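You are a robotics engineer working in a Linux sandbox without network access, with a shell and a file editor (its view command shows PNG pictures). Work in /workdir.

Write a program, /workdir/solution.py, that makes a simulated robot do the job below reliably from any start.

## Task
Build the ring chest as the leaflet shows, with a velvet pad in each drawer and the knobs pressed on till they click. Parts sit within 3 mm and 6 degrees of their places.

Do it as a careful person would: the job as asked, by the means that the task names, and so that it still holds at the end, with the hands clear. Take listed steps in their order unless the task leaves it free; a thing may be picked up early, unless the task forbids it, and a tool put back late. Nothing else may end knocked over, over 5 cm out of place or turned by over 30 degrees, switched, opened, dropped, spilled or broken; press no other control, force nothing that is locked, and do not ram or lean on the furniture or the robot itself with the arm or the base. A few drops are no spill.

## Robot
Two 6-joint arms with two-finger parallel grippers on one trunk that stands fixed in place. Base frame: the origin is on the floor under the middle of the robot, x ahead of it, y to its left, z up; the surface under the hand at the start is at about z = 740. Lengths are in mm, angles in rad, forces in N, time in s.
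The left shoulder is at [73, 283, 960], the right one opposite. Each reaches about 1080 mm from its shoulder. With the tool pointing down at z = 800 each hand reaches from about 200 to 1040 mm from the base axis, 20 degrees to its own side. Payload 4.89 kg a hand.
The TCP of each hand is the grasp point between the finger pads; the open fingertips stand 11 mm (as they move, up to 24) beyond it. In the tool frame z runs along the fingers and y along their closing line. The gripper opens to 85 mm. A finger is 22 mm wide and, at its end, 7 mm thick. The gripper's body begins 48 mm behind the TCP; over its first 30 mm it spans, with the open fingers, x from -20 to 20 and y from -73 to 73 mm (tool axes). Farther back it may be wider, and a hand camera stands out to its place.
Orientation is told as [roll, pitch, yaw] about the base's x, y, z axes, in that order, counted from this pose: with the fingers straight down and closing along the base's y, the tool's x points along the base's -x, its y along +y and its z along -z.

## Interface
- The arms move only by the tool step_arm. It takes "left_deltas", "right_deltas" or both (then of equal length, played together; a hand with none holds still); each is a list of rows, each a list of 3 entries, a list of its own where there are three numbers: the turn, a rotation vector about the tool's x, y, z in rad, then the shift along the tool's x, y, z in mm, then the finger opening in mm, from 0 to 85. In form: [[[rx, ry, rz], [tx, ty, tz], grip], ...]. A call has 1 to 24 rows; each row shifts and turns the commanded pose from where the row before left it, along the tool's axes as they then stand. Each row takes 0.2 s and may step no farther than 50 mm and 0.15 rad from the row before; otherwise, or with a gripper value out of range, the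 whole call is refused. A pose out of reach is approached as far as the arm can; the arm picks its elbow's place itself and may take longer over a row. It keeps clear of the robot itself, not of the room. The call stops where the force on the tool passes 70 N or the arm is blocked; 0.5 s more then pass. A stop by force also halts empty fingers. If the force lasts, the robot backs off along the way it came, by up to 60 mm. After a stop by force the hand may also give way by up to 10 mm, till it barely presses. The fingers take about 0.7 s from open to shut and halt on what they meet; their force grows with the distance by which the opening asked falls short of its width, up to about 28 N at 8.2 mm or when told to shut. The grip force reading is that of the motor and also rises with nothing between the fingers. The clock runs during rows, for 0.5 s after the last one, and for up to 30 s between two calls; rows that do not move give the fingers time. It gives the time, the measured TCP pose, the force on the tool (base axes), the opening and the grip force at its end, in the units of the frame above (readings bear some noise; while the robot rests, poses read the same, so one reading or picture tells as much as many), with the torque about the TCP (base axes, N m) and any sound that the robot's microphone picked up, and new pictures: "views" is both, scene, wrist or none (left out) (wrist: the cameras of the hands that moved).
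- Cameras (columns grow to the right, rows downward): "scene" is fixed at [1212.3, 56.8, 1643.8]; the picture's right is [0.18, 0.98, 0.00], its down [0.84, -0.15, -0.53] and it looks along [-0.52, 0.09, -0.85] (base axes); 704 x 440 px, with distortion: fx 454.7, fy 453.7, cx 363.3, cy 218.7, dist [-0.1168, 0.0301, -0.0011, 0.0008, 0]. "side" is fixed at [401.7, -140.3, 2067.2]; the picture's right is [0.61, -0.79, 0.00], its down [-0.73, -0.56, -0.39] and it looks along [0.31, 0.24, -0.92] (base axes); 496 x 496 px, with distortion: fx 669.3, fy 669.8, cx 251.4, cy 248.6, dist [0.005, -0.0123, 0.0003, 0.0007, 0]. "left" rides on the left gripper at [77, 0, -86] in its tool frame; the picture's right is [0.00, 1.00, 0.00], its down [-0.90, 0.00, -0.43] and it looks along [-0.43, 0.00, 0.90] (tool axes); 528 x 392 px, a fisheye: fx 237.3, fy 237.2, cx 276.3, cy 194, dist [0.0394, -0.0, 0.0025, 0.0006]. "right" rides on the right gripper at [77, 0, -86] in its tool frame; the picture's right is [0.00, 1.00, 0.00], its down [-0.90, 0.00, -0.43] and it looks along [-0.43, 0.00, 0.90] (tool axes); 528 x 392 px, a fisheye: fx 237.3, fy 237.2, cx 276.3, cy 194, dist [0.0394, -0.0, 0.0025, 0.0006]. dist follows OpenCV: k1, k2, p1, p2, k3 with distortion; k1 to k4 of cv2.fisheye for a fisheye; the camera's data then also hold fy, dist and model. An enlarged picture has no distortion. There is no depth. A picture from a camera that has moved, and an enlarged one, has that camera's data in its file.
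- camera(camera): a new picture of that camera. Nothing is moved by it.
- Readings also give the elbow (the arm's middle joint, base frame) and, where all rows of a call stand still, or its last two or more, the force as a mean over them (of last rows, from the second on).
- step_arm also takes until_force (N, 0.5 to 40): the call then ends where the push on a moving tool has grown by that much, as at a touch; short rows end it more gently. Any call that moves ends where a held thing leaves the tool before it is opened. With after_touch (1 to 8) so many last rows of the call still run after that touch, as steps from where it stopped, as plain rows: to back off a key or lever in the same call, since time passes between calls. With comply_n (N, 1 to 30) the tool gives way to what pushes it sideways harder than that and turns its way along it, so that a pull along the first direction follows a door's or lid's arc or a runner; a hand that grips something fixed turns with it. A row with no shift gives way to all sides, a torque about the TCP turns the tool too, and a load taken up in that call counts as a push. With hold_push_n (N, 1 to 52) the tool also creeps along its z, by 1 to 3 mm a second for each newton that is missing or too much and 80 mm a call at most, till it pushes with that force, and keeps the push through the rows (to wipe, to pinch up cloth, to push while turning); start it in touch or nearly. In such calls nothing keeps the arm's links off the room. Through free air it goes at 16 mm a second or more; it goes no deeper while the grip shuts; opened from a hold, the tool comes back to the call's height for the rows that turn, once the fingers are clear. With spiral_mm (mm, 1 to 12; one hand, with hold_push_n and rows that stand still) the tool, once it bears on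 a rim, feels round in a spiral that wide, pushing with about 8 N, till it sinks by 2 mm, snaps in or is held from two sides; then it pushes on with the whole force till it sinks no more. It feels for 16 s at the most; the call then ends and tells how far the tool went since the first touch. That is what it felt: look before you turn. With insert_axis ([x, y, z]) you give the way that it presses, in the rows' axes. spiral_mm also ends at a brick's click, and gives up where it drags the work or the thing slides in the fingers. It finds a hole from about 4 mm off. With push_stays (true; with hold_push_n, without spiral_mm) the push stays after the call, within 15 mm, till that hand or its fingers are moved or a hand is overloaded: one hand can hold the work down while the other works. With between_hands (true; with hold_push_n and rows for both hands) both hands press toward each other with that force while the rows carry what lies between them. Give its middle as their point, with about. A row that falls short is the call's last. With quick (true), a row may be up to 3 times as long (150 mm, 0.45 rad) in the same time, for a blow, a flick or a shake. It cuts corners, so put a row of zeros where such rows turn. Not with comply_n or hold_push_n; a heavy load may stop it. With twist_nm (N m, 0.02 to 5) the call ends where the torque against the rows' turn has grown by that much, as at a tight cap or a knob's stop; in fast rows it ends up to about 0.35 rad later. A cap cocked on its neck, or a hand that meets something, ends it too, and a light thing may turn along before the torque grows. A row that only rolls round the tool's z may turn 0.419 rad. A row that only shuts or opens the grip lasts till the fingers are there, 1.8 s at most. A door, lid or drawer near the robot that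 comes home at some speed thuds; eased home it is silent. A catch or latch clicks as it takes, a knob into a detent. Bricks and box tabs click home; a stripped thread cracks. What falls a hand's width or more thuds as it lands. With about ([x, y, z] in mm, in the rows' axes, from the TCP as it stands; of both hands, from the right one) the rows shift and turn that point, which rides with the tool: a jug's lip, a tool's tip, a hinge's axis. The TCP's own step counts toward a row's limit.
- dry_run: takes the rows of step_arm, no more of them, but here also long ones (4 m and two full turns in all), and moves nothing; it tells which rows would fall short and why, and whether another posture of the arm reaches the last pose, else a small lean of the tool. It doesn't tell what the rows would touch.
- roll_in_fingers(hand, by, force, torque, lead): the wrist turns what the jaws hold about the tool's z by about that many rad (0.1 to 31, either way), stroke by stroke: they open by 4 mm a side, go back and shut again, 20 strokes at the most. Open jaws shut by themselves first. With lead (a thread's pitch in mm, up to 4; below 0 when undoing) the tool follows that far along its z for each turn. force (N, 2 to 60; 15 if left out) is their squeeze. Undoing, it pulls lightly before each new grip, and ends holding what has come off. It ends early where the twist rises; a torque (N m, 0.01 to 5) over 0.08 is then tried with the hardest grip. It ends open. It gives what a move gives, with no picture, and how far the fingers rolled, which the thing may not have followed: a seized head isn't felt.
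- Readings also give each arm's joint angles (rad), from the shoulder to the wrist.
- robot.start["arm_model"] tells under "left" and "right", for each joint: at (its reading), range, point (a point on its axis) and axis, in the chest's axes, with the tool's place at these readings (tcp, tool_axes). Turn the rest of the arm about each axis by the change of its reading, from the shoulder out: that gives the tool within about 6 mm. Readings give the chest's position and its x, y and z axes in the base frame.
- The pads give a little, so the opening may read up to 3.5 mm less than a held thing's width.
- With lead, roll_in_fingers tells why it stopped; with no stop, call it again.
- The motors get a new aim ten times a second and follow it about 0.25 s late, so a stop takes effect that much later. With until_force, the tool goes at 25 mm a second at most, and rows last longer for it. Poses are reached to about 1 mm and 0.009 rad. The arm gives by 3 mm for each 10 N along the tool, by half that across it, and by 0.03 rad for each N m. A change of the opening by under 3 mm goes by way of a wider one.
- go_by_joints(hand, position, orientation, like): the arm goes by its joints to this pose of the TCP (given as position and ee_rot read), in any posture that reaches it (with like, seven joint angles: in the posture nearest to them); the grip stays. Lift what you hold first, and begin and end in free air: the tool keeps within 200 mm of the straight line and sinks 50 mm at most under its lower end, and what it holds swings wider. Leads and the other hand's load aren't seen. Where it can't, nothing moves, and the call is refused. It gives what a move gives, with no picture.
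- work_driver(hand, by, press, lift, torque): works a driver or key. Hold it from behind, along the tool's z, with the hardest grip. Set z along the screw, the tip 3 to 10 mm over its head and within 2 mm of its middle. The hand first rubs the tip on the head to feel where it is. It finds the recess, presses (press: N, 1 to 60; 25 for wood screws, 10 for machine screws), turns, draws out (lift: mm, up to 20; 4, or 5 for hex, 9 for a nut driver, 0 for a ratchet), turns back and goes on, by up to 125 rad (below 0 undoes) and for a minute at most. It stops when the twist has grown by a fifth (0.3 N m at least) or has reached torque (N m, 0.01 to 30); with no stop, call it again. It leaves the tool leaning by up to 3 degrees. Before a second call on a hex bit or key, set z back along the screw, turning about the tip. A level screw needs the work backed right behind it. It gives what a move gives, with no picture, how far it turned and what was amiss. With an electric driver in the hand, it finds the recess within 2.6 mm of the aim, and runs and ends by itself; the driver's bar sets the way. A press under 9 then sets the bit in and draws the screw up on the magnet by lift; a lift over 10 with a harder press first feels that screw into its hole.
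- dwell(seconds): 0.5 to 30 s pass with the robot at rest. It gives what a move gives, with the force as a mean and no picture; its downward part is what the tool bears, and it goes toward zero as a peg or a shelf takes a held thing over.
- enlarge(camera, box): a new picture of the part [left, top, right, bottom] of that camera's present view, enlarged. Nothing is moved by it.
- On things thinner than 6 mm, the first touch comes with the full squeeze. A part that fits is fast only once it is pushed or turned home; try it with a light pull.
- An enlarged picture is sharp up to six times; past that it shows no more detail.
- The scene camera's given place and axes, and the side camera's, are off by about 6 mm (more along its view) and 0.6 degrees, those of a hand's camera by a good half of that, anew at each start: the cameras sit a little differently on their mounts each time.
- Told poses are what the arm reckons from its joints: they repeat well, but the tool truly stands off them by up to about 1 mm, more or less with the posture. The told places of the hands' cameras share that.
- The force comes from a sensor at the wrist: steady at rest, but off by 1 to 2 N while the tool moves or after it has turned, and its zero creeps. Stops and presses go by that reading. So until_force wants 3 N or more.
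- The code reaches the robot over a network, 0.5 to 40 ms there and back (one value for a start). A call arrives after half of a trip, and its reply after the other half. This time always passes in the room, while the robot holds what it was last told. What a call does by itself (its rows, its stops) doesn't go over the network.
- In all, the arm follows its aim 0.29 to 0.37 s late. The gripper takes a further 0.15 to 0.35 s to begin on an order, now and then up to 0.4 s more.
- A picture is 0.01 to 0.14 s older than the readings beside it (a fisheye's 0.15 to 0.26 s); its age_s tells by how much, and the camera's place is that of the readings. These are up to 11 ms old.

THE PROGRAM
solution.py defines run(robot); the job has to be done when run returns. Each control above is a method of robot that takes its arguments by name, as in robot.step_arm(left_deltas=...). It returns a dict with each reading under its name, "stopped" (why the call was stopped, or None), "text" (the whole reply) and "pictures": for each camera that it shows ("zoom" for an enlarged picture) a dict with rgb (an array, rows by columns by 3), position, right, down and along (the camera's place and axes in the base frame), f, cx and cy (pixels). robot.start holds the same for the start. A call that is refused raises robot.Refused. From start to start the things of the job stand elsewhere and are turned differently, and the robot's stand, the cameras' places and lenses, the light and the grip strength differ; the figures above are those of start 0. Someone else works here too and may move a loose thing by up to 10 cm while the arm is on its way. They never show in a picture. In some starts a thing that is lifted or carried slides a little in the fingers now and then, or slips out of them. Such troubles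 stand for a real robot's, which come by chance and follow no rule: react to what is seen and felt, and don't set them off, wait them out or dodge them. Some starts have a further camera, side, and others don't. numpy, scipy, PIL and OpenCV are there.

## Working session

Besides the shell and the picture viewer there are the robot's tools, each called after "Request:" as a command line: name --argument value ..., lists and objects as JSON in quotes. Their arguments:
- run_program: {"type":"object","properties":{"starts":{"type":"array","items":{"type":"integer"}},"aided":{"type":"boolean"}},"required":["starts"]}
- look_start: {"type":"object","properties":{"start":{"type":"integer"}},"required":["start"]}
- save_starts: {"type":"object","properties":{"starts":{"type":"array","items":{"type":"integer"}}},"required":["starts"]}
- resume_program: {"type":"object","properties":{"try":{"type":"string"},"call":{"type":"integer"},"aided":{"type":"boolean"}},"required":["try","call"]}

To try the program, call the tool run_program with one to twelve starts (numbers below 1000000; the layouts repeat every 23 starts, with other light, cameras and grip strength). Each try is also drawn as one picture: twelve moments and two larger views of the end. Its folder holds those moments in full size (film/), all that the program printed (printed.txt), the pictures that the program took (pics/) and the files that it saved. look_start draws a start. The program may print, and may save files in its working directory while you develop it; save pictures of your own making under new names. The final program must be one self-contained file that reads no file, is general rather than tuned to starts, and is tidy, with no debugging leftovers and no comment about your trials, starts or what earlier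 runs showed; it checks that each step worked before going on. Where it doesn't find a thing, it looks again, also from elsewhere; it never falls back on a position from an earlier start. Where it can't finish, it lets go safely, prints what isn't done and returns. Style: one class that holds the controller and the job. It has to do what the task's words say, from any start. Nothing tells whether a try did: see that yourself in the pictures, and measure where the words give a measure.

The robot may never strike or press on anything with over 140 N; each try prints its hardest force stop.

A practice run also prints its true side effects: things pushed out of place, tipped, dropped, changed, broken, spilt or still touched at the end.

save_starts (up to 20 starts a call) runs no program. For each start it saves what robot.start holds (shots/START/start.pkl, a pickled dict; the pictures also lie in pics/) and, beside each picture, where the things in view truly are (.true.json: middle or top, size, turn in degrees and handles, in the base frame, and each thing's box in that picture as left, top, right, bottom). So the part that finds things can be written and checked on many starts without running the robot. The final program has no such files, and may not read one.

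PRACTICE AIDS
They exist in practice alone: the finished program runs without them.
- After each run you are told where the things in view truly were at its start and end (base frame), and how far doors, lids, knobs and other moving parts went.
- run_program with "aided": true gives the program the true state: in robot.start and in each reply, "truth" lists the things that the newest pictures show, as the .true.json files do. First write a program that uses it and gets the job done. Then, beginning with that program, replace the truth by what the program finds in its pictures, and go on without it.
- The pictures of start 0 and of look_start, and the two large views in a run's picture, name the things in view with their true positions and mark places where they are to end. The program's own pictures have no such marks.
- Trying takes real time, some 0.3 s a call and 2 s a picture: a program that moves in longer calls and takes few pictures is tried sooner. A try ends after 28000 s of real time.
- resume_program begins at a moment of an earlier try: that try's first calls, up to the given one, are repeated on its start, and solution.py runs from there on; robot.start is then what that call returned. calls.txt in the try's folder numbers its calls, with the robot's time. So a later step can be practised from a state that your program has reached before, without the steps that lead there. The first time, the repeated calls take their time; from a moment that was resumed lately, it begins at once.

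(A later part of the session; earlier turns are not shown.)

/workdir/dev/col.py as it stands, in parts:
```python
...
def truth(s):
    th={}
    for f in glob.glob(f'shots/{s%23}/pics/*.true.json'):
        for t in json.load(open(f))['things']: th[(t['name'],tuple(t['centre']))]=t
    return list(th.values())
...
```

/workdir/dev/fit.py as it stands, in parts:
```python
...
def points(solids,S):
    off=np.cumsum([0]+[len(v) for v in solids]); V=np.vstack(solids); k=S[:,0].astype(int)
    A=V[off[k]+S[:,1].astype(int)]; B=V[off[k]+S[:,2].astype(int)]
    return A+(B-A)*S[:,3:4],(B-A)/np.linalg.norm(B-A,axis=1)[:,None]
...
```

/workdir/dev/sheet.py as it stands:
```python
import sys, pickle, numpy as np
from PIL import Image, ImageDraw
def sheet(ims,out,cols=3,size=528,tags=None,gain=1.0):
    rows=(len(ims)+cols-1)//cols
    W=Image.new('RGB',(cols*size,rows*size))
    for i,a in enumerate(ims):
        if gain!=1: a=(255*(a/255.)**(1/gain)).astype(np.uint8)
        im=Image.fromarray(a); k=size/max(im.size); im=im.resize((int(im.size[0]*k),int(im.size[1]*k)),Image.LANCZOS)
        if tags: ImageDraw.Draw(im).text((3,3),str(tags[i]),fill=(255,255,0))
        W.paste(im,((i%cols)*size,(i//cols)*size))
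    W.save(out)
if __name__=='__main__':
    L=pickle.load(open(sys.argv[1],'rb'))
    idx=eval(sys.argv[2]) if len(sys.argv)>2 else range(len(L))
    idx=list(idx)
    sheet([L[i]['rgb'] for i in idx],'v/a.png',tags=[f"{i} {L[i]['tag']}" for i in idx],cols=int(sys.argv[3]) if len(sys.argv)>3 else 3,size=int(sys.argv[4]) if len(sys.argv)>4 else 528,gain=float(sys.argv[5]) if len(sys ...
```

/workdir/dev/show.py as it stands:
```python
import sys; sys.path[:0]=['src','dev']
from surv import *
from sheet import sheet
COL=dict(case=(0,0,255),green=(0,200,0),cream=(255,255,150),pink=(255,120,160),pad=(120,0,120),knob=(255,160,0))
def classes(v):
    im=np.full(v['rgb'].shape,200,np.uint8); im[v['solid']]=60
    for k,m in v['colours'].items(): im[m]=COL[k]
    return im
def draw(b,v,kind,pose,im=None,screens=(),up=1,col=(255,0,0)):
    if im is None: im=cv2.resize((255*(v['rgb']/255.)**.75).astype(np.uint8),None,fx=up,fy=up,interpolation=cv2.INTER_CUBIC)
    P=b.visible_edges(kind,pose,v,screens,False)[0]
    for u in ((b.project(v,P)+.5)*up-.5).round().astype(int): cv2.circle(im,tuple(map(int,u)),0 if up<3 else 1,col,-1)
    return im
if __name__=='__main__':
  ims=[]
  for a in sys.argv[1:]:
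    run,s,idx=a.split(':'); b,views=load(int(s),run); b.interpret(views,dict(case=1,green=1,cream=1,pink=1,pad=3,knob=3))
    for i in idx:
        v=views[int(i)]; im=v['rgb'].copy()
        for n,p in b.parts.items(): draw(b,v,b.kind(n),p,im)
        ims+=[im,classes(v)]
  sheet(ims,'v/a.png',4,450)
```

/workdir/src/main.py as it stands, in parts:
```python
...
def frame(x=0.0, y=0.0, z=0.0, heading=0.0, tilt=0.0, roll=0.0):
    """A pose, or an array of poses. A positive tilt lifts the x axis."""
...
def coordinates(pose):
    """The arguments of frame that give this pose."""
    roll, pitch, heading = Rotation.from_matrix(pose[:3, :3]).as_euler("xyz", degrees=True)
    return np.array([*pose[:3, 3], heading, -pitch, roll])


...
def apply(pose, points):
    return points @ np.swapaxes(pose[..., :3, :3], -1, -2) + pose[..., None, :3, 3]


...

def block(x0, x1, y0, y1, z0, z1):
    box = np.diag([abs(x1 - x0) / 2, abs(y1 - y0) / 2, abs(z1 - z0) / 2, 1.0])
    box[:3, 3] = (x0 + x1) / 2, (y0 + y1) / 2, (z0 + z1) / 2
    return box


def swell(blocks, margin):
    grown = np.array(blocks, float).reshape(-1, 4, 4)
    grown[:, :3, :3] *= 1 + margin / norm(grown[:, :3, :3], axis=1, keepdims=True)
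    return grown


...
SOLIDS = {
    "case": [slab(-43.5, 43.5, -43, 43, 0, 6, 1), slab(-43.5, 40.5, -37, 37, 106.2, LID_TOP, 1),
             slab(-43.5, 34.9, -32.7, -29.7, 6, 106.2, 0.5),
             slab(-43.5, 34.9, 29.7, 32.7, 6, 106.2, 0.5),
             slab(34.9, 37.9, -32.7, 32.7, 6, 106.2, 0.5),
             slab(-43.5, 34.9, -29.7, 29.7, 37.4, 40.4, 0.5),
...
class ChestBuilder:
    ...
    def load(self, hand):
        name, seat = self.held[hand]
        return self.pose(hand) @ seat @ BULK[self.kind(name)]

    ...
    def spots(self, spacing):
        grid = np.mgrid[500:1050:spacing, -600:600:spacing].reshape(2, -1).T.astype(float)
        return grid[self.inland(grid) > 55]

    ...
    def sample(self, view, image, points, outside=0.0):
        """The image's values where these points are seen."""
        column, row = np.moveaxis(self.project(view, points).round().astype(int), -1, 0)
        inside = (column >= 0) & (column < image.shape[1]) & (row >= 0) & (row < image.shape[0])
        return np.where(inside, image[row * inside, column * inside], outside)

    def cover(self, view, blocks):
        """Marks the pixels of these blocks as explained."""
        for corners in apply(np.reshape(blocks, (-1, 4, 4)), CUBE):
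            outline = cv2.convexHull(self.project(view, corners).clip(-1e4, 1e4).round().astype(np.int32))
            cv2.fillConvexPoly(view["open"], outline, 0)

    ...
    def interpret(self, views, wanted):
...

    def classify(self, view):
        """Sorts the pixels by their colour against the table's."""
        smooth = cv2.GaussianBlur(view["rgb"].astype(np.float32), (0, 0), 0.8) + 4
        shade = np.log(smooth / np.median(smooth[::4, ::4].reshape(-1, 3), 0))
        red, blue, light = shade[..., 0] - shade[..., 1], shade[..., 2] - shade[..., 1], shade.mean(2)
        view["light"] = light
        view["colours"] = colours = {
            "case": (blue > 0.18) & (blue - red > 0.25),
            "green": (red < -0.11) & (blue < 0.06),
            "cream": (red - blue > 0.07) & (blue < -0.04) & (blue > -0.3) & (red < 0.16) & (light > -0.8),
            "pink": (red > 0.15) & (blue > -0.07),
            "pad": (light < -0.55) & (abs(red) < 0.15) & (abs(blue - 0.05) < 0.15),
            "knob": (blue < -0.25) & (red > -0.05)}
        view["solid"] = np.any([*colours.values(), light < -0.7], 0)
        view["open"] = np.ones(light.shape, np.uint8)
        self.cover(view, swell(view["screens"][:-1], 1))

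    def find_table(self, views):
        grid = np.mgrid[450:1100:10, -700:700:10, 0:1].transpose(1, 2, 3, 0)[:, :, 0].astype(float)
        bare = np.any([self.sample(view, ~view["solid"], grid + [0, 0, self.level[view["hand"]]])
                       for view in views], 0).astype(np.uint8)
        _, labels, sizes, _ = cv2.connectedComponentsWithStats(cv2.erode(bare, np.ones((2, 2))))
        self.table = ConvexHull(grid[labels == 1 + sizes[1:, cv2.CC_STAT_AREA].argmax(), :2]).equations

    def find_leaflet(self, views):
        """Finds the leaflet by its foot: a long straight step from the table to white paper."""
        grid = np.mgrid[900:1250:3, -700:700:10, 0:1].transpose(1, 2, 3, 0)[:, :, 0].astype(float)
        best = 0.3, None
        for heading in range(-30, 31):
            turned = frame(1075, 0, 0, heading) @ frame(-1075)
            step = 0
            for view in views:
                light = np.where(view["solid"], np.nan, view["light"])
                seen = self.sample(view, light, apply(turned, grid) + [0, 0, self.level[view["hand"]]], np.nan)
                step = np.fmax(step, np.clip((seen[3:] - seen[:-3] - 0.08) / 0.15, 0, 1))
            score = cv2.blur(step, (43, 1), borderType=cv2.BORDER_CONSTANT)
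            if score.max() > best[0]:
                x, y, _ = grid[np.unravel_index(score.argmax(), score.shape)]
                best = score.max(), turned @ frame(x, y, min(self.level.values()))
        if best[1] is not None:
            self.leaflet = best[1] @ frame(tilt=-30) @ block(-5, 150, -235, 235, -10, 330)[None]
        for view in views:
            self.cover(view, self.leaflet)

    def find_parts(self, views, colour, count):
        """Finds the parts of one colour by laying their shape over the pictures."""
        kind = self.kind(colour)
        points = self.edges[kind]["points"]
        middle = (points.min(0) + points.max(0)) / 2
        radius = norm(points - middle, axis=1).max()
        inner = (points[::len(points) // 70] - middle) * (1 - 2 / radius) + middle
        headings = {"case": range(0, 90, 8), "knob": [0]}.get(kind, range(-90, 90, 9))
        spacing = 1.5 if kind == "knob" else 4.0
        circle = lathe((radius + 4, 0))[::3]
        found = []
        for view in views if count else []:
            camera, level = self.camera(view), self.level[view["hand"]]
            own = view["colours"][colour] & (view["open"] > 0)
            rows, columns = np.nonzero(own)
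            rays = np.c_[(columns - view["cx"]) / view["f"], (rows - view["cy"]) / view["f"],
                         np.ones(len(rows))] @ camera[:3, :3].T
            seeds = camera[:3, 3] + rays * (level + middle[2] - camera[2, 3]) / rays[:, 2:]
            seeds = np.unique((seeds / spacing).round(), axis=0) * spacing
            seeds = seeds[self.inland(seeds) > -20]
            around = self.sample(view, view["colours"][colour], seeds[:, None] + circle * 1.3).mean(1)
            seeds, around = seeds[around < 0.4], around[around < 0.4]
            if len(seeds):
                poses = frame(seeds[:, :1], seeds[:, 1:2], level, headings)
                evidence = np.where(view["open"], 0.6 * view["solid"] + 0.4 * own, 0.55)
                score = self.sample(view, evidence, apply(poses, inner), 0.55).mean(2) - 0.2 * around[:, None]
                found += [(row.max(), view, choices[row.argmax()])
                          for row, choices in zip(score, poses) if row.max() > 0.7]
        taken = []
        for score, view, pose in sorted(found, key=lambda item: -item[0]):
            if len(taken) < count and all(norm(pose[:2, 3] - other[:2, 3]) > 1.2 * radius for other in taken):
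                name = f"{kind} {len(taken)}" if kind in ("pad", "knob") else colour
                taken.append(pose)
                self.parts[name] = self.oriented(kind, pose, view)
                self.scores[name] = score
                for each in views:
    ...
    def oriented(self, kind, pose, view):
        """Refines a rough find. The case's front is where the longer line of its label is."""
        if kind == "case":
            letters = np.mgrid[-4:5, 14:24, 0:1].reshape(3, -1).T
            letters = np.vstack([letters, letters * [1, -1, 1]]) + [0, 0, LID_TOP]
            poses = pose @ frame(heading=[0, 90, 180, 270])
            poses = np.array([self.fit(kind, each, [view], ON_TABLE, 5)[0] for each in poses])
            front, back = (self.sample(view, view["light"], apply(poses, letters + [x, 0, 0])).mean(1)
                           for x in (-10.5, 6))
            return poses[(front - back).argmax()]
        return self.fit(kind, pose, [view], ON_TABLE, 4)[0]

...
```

View /workdir/v/a.png

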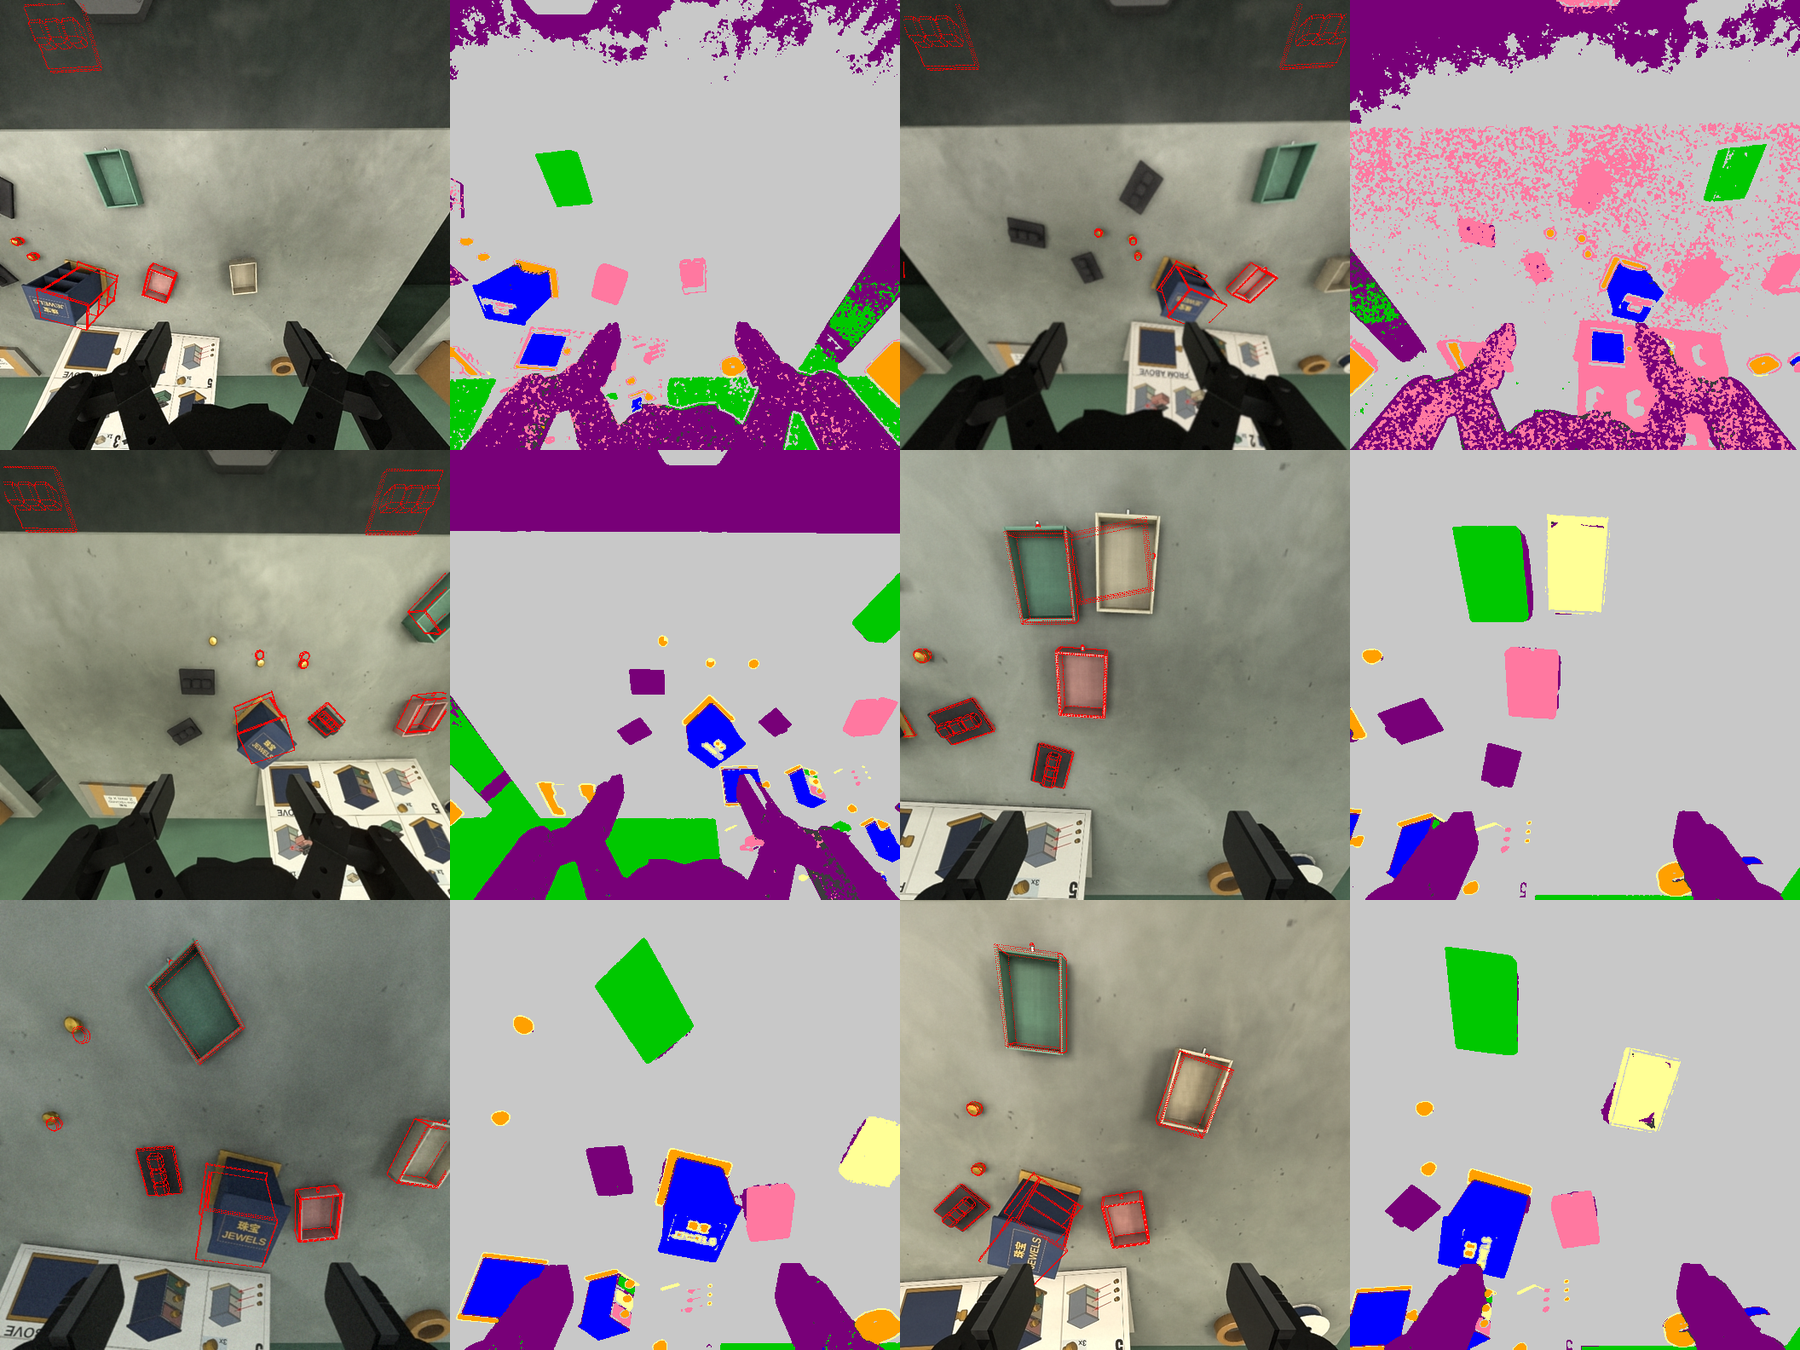

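```bash
cd /workdir; python3 - <<'E'
s=open('src/main.py').read()
a=s.index('    def classify(self, view):'); b=s.index('    def find_table')
s=s[:a]+'''    def classify(self, view):
        """Sorts the pixels by their colour against the table's."""
        smooth = cv2.GaussianBlur(view["rgb"].astype(np.float32), (0, 0), 0.8) + 4
        ground = lattice(680, 1000, -150, 150, 10) + [0, view["pose"][1, 3], self.level[view["hand"]]]
        table = [np.nanmedian(self.sample(view, smooth[..., k], ground, np.nan)) for k in range(3)]
        shade = np.log(smooth / table)
        red, blue, light = shade[..., 0] - shade[..., 1], shade[..., 2] - shade[..., 1], shade.mean(2)
        cream = (red - blue > 0.07) & (blue < -0.04) & (blue > -0.3) & (red < 0.16) & (light > -0.9)
        view["light"] = light
        view["colours"] = colours = {
            "case": (blue > 0.18) & (blue - red > 0.25),
            "green": (red < -0.11) & (blue < 0.06),
            "cream": cv2.dilate(cv2.erode(np.uint8(cream), np.ones((3, 3))), np.ones((7, 7))) > 0,
            "pink": (red > 0.15) & (blue > -0.07),
            "pad": (light < -0.6) & (abs(red) < 0.15) & (abs(blue - 0.05) < 0.15),
            "knob": (blue < -0.25) & (red > -0.05)}
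        view["solid"] = np.any([*colours.values(), light < -0.7], 0)
        view["open"] = np.ones(light.shape, np.uint8)
        self.cover(view, swell(view["screens"][:-1], 1))

'''+s[b:]
s=s.replace('''np.mgrid[450:1100:10, -700:700:10, 0:1].transpose(1, 2, 3, 0)[:, :, 0].astype(float)''','lattice(450, 1100, -700, 700, 10)')
s=s.replace('''np.mgrid[900:1250:3, -700:700:10, 0:1].transpose(1, 2, 3, 0)[:, :, 0].astype(float)''','lattice(900, 1250, -700, 700, 3)[:, ::3]')
s=s.replace("cv2.blur(step, (43, 1)","cv2.blur(step, (47, 1)")
s=s.replace('''np.mgrid[500:1050:spacing, -600:600:spacing].reshape(2, -1).T.astype(float)''','lattice(500, 1050, -600, 600, spacing)[..., :2].reshape(-1, 2)')
s=s.replace('''np.mgrid[-4:5, 14:24, 0:1].reshape(3, -1).T''','lattice(-4, 5, 14, 24, 1).reshape(-1, 3)')
s=s.replace('''def block(x0''','''def lattice(x0, x1, y0, y1, spacing):
    x, y = np.mgrid[x0:x1:spacing, y0:y1:spacing]
    return np.stack([x, y, 0.0 * x], -1)


def block(x0''',1)
s=s.replace('''        inner = (points[::len(points) // 70] - middle) * (1 - 2 / radius) + middle
''','''        corners = np.vstack(SOLIDS[kind])
        faces = corners[ConvexHull(corners).simplices]
        areas = norm(np.cross(faces[:, 1] - faces[:, 0], faces[:, 2] - faces[:, 0]), axis=1)
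        dice = np.random.default_rng(0)
        skin = dice.dirichlet([0.6] * 3, (200, 1)) @ dice.choice(faces, 200, p=areas / areas.sum())
        inner = (skin[:, 0] - middle) * (1 - 1 / radius) + middle
''')
s=s.replace('''                evidence = np.where(view["open"], 0.6 * view["solid"] + 0.4 * own, 0.55)
                score = self.sample(view, evidence, apply(poses, inner), 0.55).mean(2) - 0.2 * around[:, None]
''','''                mixed = colour == "case" or colour in self.lined
                evidence = np.where(view["open"], np.maximum(own, view["solid"] * (0.9 if mixed else 0.5)), 0.5)
                score = self.sample(view, evidence, apply(poses, inner), 0.5).mean(2) - 0.1 * around[:, None]
''')
s=s.replace('range(0, 90, 8)','range(0, 90, 6)')
open('src/main.py','w').write(s)
E
python3 dev/surv.py
```

```text
7 2.7s n=10 c:0.91,8,116 g:0.96,5,0 c:0.98,4,2 p:1.00,8,0 p:0.90,1,1 p:0.87,3,-0 p:0.85,4,-0 k:0.97,4 k:0.96,5 k:0.91,4  [1019.1  138.   733.8] -1
12 2.7s n=10 c:0.89,12,90 g:0.87,8,0 c:0.90,7,1 p:0.90,5,0 p:1.00,2,-0 p:0.89,2,0 p:0.88,3,0 k:0.99,3 k:0.98,3 k:0.96,2  [1046.7  182.   733.8] 0
13 2.5s n=10 c:0.87,15,136 g:0.96,2,-0 c:1.00,3,-0 p:0.94,2,-0 p:0.94,3,0 p:0.94,2,0 p:0.89,8,1 k:0.99,2 k:0.99,3 k:0.98,3  [1015.3   61.   733.8] 4
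14 2.6s n=10 c:0.89,32,45 g:0.94,10,-0 c:0.91,7,-0 p:0.97,8,0 p:0.94,3,1 p:0.94,5,-0 p:0.93,5,-0 k:0.99,5 k:0.99,4 k:0.99,5  [1062.9  226.8  733.8] 5
15 2.7s n=10 c:0.90,5,-159 g:0.95,4,-0 c:0.92,4,-1 p:0.96,1,2 p:0.95,8,-0 p:0.90,9,-1 p:0.86,9,-1 k:1.00,5 k:1.00,6 k:0.95,4  [1032.9  -19.   733.8] 4
16 2.9s n=10 c:0.90,24,-138 g:0.96,2,1 c:1.00,4,4 p:1.00,2,2 p:0.96,7,-1 p:0.92,8,-1 p:0.92,1,0 k:1.00,3 k:1.00,3 k:0.99,8  [1027.3   65.3  733.8] -10
17 2.9s n=10 c:0.90,6,1 g:0.94,2,-1 c:0.99,5,-0 p:0.99,6,-0 p:0.92,8,0 p:0.91,8,0 p:0.87,5,0 k:0.99,5 k:0.99,4 k:0.97,7  [1043.3   19.5  733.8] 1
18 2.4s n=10 c:0.92,3,0 g:0.95,3,0 c:0.96,5,-3 p:0.97,4,0 p:0.98,4,-1 p:0.94,3,-0 p:0.89,3,-1 k:0.98,2 k:0.98,4 k:0.97,4  [1019.1  138.   733.8] -1
19 2.5s n=10 c:0.93,2,-7 g:0.93,4,-2 c:0.76,3,-0 p:0.84,2,1 p:0.93,3,0 p:0.84,5,0 p:0.82,5,-0 k:0.99,8 k:0.99,3 k:0.96,5  [1022.2  267.   733.8] 9
20 2.7s n=10 c:0.92,11,17 g:0.97,8,-0 c:0.83,5,-0 p:0.96,6,0 p:1.00,4,-0 p:0.99,4,-1 p:0.90,5,0 k:1.00,2 k:1.00,2 k:1.00,6  [1022.6  -84.6  733.8] -4
21 2.6s n=10 c:0.89,9,-54 g:0.98,4,-0 c:0.97,2,-2 p:1.00,4,0 p:0.99,4,-0 p:0.95,4,-0 p:0.93,3,-0 k:1.00,4 k:0.98,7 k:0.94,4  [1059.6  154.4  733.8] 3
22 2.7s n=10 c:0.93,8,-79 g:0.93,9,-1 c:0.93,7,-0 p:0.95,4,-3 p:0.94,0,-0 p:0.90,3,-0 p:0.86,4,-1 k:1.00,4 k:0.99,3 k:0.98,4  [1037.3  153.8  733.8] -9
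0 4.4s n=10 c:0.96,8,-11 g:0.96,6,1 c:0.94,10,-2 p:0.97,9,0 p:0.98,126,43 p:0.98,107,45 p:0.98,95,45 k:0.99,6 k:0.98,4 k:0.96,6  [1001.9  235.9  733.8] -6
1 3.8s n=10 c:0.92,3,-1 g:0.95,7,-0 c:1.00,4,1 p:0.96,5,-1 p:0.94,2,-0 p:0.94,4,-0 p:0.90,3,-1 k:0.98,4 k:0.98,4 k:0.98,5  [1026.4  148.5  733.8] 11
2 4.4s n=10 c:0.87,18,67 g:0.95,4,-0 c:0.98,7,-4 p:0.97,7,0 p:0.93,2,0 p:0.91,3,1 p:0.91,3,0 k:1.00,3 k:0.99,1 k:0.98,1  [1031.3  280.8  733.8] -8
3 3.1s n=10 c:0.95,16,-144 g:0.97,10,-0 c:0.96,10,-0 p:0.93,8,0 p:0.96,2,0 p:0.92,4,0 p:0.89,6,0 k:0.98,1 k:0.96,5 k:0.95,5  [1034.6  259.6  733.8] -6
4 3.9s n=10 c:0.89,5,24 g:0.93,11,-0 c:0.99,9,-1 p:0.95,6,-0 p:0.94,2,-0 p:0.94,6,0 p:0.93,3,-1 k:0.98,3 k:0.98,0 k:0.98,1  [976.6  91.2 733.8] 6
5 3.8s n=10 c:0.92,8,9 g:0.94,4,-0 c:0.96,5,0 p:0.96,4,-3 p:0.96,4,-1 p:0.87,6,-1 p:0.84,5,-1 k:0.99,4 k:0.97,4 k:0.91,3  [1055.7  -34.   733.8] 0
6 3.6s n=10 c:0.93,8,82 g:0.90,9,0 c:1.00,5,1 p:0.94,5,-0 p:0.97,182,-59 p:0.96,122,-56 p:0.95,268,-89 k:0.95,6 k:0.94,5 k:0.94,6  [1091.8  172.3  733.8] -8
7 3.9s n=10 c:0.93,22,73 g:0.96,3,-0 c:1.00,6,-0 p:1.00,11,-2 p:0.89,4,-0 p:0.84,2,-0 p:0.82,1,1 k:0.96,4 k:0.96,3 k:0.94,169  [1007.2  147.2  733.8] -1
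8 3.4s n=10 c:0.95,3,0 g:0.94,10,-1 c:0.94,7,0 p:0.97,4,0 p:0.97,2,0 p:0.91,4,0 p:0.88,2,0 k:1.00,4 k:0.98,2 k:0.92,3  [1033.   149.3  733.8] -4
9 3.8s n=10 c:0.95,23,-46 g:0.99,3,0 c:0.99,4,-0 p:0.98,7,3 p:0.93,5,-0 p:0.90,5,0 p:0.87,5,0 k:0.99,6 k:0.98,5 k:0.89,74  [1053.4  117.8  733.8] 4
10 4.0s n=10 c:0.86,13,141 g:1.00,2,0 c:1.00,6,-2 p:0.98,6,4 p:0.96,4,-1 p:0.91,1,-0 p:0.90,1,-0 k:1.00,1 k:0.99,4 k:0.95,3  [1014.1   13.1  733.8] -2
11 4.0s n=10 c:0.89,8,1 g:0.98,3,-0 c:0.96,3,-4 p:0.99,1,-1 p:0.91,8,-0 p:0.91,3,0 p:0.89,232,1 k:0.99,3 k:0.97,4 k:0.94,9  [1004.7  254.   733.8] 0
```

```bash
cd /workdir; python3 - <<'E'
s=open('src/main.py').read()
s=s.replace('range(0, 90, 6)','range(0, 360, 8)')
s=s.replace('''            around = self.sample(view, view["colours"][colour], seeds[:, None] + circle * 1.3).mean(1)
''','''            around = self.sample(view, view["solid"], seeds[:, None] + circle * 1.2, 0.5).mean(1)
''').replace("seeds[around < 0.4], around[around < 0.4]","seeds[around < 0.55], around[around < 0.55]").replace("0.1 * around","0.2 * around")
s=s.replace("row.max() > 0.7]","row.max() > 0.65]")
s=s.replace('''        spacing = 1.5 if kind == "knob" else 4.0
''','''        spacing = radius / 12
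''')
open('src/main.py','w').write(s)
E
python3 dev/surv.py
```

```text
7 2.8s n=10 c:0.90,10,-117 g:0.96,5,0 c:0.98,6,-0 p:0.99,8,0 p:0.90,4,-0 p:0.90,1,1 p:0.88,6,-0 k:1.00,4 k:0.99,5 k:0.95,5  [1019.1  138.   733.8] -1
12 2.4s n=10 c:0.87,11,86 g:0.85,8,2 c:0.84,3,-0 p:0.92,5,1 p:0.96,2,-0 p:0.92,3,0 p:0.89,2,0 k:1.00,3 k:0.99,2 k:0.99,3  [1046.7  182.   733.8] 0
13 2.5s n=10 c:0.90,9,79 g:0.98,2,-0 c:0.97,3,-0 p:0.98,2,-0 p:0.94,3,0 p:0.90,2,0 p:0.90,5,0 k:1.00,3 k:0.98,3 k:0.98,3  [1015.3   61.   733.8] 4
14 2.3s n=10 c:0.88,15,-179 g:0.94,6,-0 c:0.89,7,-0 p:0.94,8,0 p:0.95,3,1 p:0.95,5,-0 p:0.91,5,-0 k:1.00,5 k:0.99,5 k:0.99,5  [1062.9  226.8  733.8] 5
15 2.2s n=10 c:0.91,14,145 g:0.93,4,-0 c:0.92,3,-1 p:0.98,1,-2 p:0.91,8,-0 p:0.91,9,-1 p:0.86,9,-1 k:1.00,4 k:0.99,9 k:0.95,4  [1032.9  -19.   733.8] 4
16 3.0s n=10 c:0.88,20,-121 g:0.94,2,1 c:0.99,4,4 p:0.97,4,0 p:0.98,7,-1 p:0.91,1,0 p:0.90,9,-0 k:1.00,7 k:1.00,3 k:0.99,7  [1027.3   65.3  733.8] -10
17 2.6s n=10 c:0.89,6,1 g:0.94,4,-1 c:0.99,5,-0 p:0.99,6,-0 p:0.94,8,0 p:0.90,8,0 p:0.87,5,0 k:1.00,7 k:0.99,5 k:0.98,2  [1043.3   19.5  733.8] 1
18 2.3s n=10 c:0.90,3,0 g:0.91,0,0 c:0.93,5,-4 p:0.97,4,-0 p:0.96,4,-1 p:0.90,3,-1 p:0.86,3,-0 k:1.00,2 k:0.97,4 k:0.96,5  [1019.1  138.   733.8] -1
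19 2.5s n=10 c:0.86,5,-13 g:0.90,4,-1 c:0.77,7,0 p:0.81,3,-0 p:0.91,3,0 p:0.85,5,0 p:0.81,5,-0 k:1.00,3 k:0.98,3 k:0.98,3  [1022.2  267.   733.8] 9
20 2.9s n=10 c:0.90,15,57 g:0.93,5,-0 c:0.89,4,0 p:0.96,5,1 p:0.98,4,0 p:0.97,4,-1 p:0.95,5,0 k:1.00,1 k:1.00,2 k:0.99,6  [1022.6  -84.6  733.8] -4
21 2.6s n=10 c:0.87,5,1 g:0.98,4,-0 c:0.95,2,-2 p:0.99,4,0 p:0.98,4,-0 p:0.95,4,-0 p:0.94,3,-0 k:1.00,5 k:0.98,2 k:0.94,4  [1059.6  154.4  733.8] 3
22 2.5s n=10 c:0.89,7,1 g:0.95,9,0 c:0.91,5,-0 p:0.97,4,-3 p:0.99,0,-0 p:0.90,3,-0 p:0.88,4,-1 k:1.00,6 k:0.99,3 k:0.97,4  [1037.3  153.8  733.8] -9
0 5.3s n=10 c:0.94,8,-11 g:0.97,6,1 c:0.94,11,-1 p:0.96,9,0 p:0.91,6,0 p:0.91,118,45 p:0.91,350,45 k:1.00,6 k:0.97,6 k:0.96,4  [1001.9  235.9  733.8] -6
1 4.1s n=10 c:0.92,9,29 g:0.94,6,-1 c:1.00,5,-1 p:0.94,6,3 p:0.93,3,-1 p:0.93,4,-0 p:0.92,2,-0 k:1.00,5 k:0.99,3 k:0.99,3  [1026.4  148.5  733.8] 11
2 4.6s n=10 c:0.82,16,-26 g:0.94,5,0 c:0.98,6,-2 p:0.96,7,0 p:0.91,2,0 p:0.91,1,1 p:0.90,3,0 k:0.99,5 k:0.98,3 k:0.96,0  [1031.3  280.8  733.8] -8
3 3.1s n=10 c:0.92,5,0 g:0.93,10,-0 c:0.89,10,-0 p:0.91,8,0 p:0.93,2,0 p:0.89,4,0 p:0.88,6,0 k:0.98,5 k:0.97,4 k:0.92,5  [1034.6  259.6  733.8] -6
4 4.0s n=10 c:0.84,4,0 g:0.93,8,-1 c:0.95,9,-0 p:0.90,6,-0 p:0.96,6,0 p:0.94,2,-0 p:0.92,3,-1 k:0.99,3 k:0.97,3 k:0.96,1  [976.6  91.2 733.8] 6
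5 4.2s n=10 c:0.91,26,59 g:0.93,4,-0 c:0.96,7,-0 p:0.97,4,-3 p:0.91,4,-1 p:0.86,6,-1 p:0.84,5,-1 k:0.97,4 k:0.97,4 k:0.89,315  [1055.7  -34.   733.8] 0
6 4.6s n=10 c:0.88,6,-6 g:0.88,9,-0 c:1.00,4,1 p:0.94,5,-0 p:0.89,189,-1 p:0.89,126,-55 p:0.89,200,13 k:0.96,6 k:0.96,5 k:0.92,6  [1091.8  172.3  733.8] -8
7 4.3s n=10 c:0.90,10,-48 g:0.96,6,0 c:0.99,6,-0 p:0.98,11,-1 p:0.90,4,-0 p:0.85,5,0 p:0.83,1,1 k:0.96,1 k:0.92,3 k:0.90,344  [1007.2  147.2  733.8] -1
8 3.8s n=10 c:0.90,5,15 g:0.96,10,-1 c:0.95,10,0 p:0.96,5,-1 p:0.96,2,0 p:0.88,2,0 p:0.88,4,0 k:0.97,4 k:0.94,2 k:0.93,3  [1033.   149.3  733.8] -4
9 3.8s n=10 c:0.93,17,54 g:0.95,3,2 c:0.99,4,-0 p:0.96,6,3 p:0.93,5,-0 p:0.93,5,0 p:0.90,5,0 k:1.00,6 k:0.98,5 k:0.87,2  [1053.4  117.8  733.8] 4
10 3.8s n=10 c:0.87,3,-0 g:1.00,2,0 c:1.00,7,-1 p:0.98,7,-0 p:0.96,4,-1 p:0.92,1,-0 p:0.92,1,-0 k:1.00,1 k:0.99,1 k:0.98,3  [1014.1   13.1  733.8] -2
11 4.4s n=10 c:0.87,8,19 g:0.98,3,-0 c:0.95,0,-1 p:0.97,1,-1 p:0.96,3,0 p:0.90,6,-0 p:0.85,8,-0 k:0.98,4 k:0.96,4 k:0.95,11  [1004.7  254.   733.8] 0
```

```bash
cd /workdir; cat > /tmp/t.py <<'E'
import sys; sys.path[:0]=['src','dev']
from show import *
ims=[]
for s in (13,16,20):
    b,views=load(s); o=b.oriented
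    def ori(kind,pose,view):
        t=[t for t in truth(s) if 'case' in t['name']][0]; tp=frame(*t['centre'][:2],740,t['yaw']+90)
        print(coordinates(pose),coordinates(tp)); im=draw(b,view,kind,pose); draw(b,view,kind,tp,im,col=(0,255,0)); c=classes(view); c[view['open']==0]//=2; ims.extend([im,c]); return o(kind,pose,view)
    b.oriented=ori; b.interpret(views,dict(case=1))
sheet(ims,'v/a.png',4,450)
E
python3 /tmp/t.py
```

```text
[812.4  27.1 740.  -40.   -0.    0. ] [808.  36. 740.  64.  -0.   0.]
[913.9 203.1 740.  -40.   -0.    0. ] [895. 214. 740. 165.  -0.   0.]
[ 866.5 -169.2  740.  -112.    -0.     0. ] [ 858. -160.  740.    6.   -0.    0.]
```

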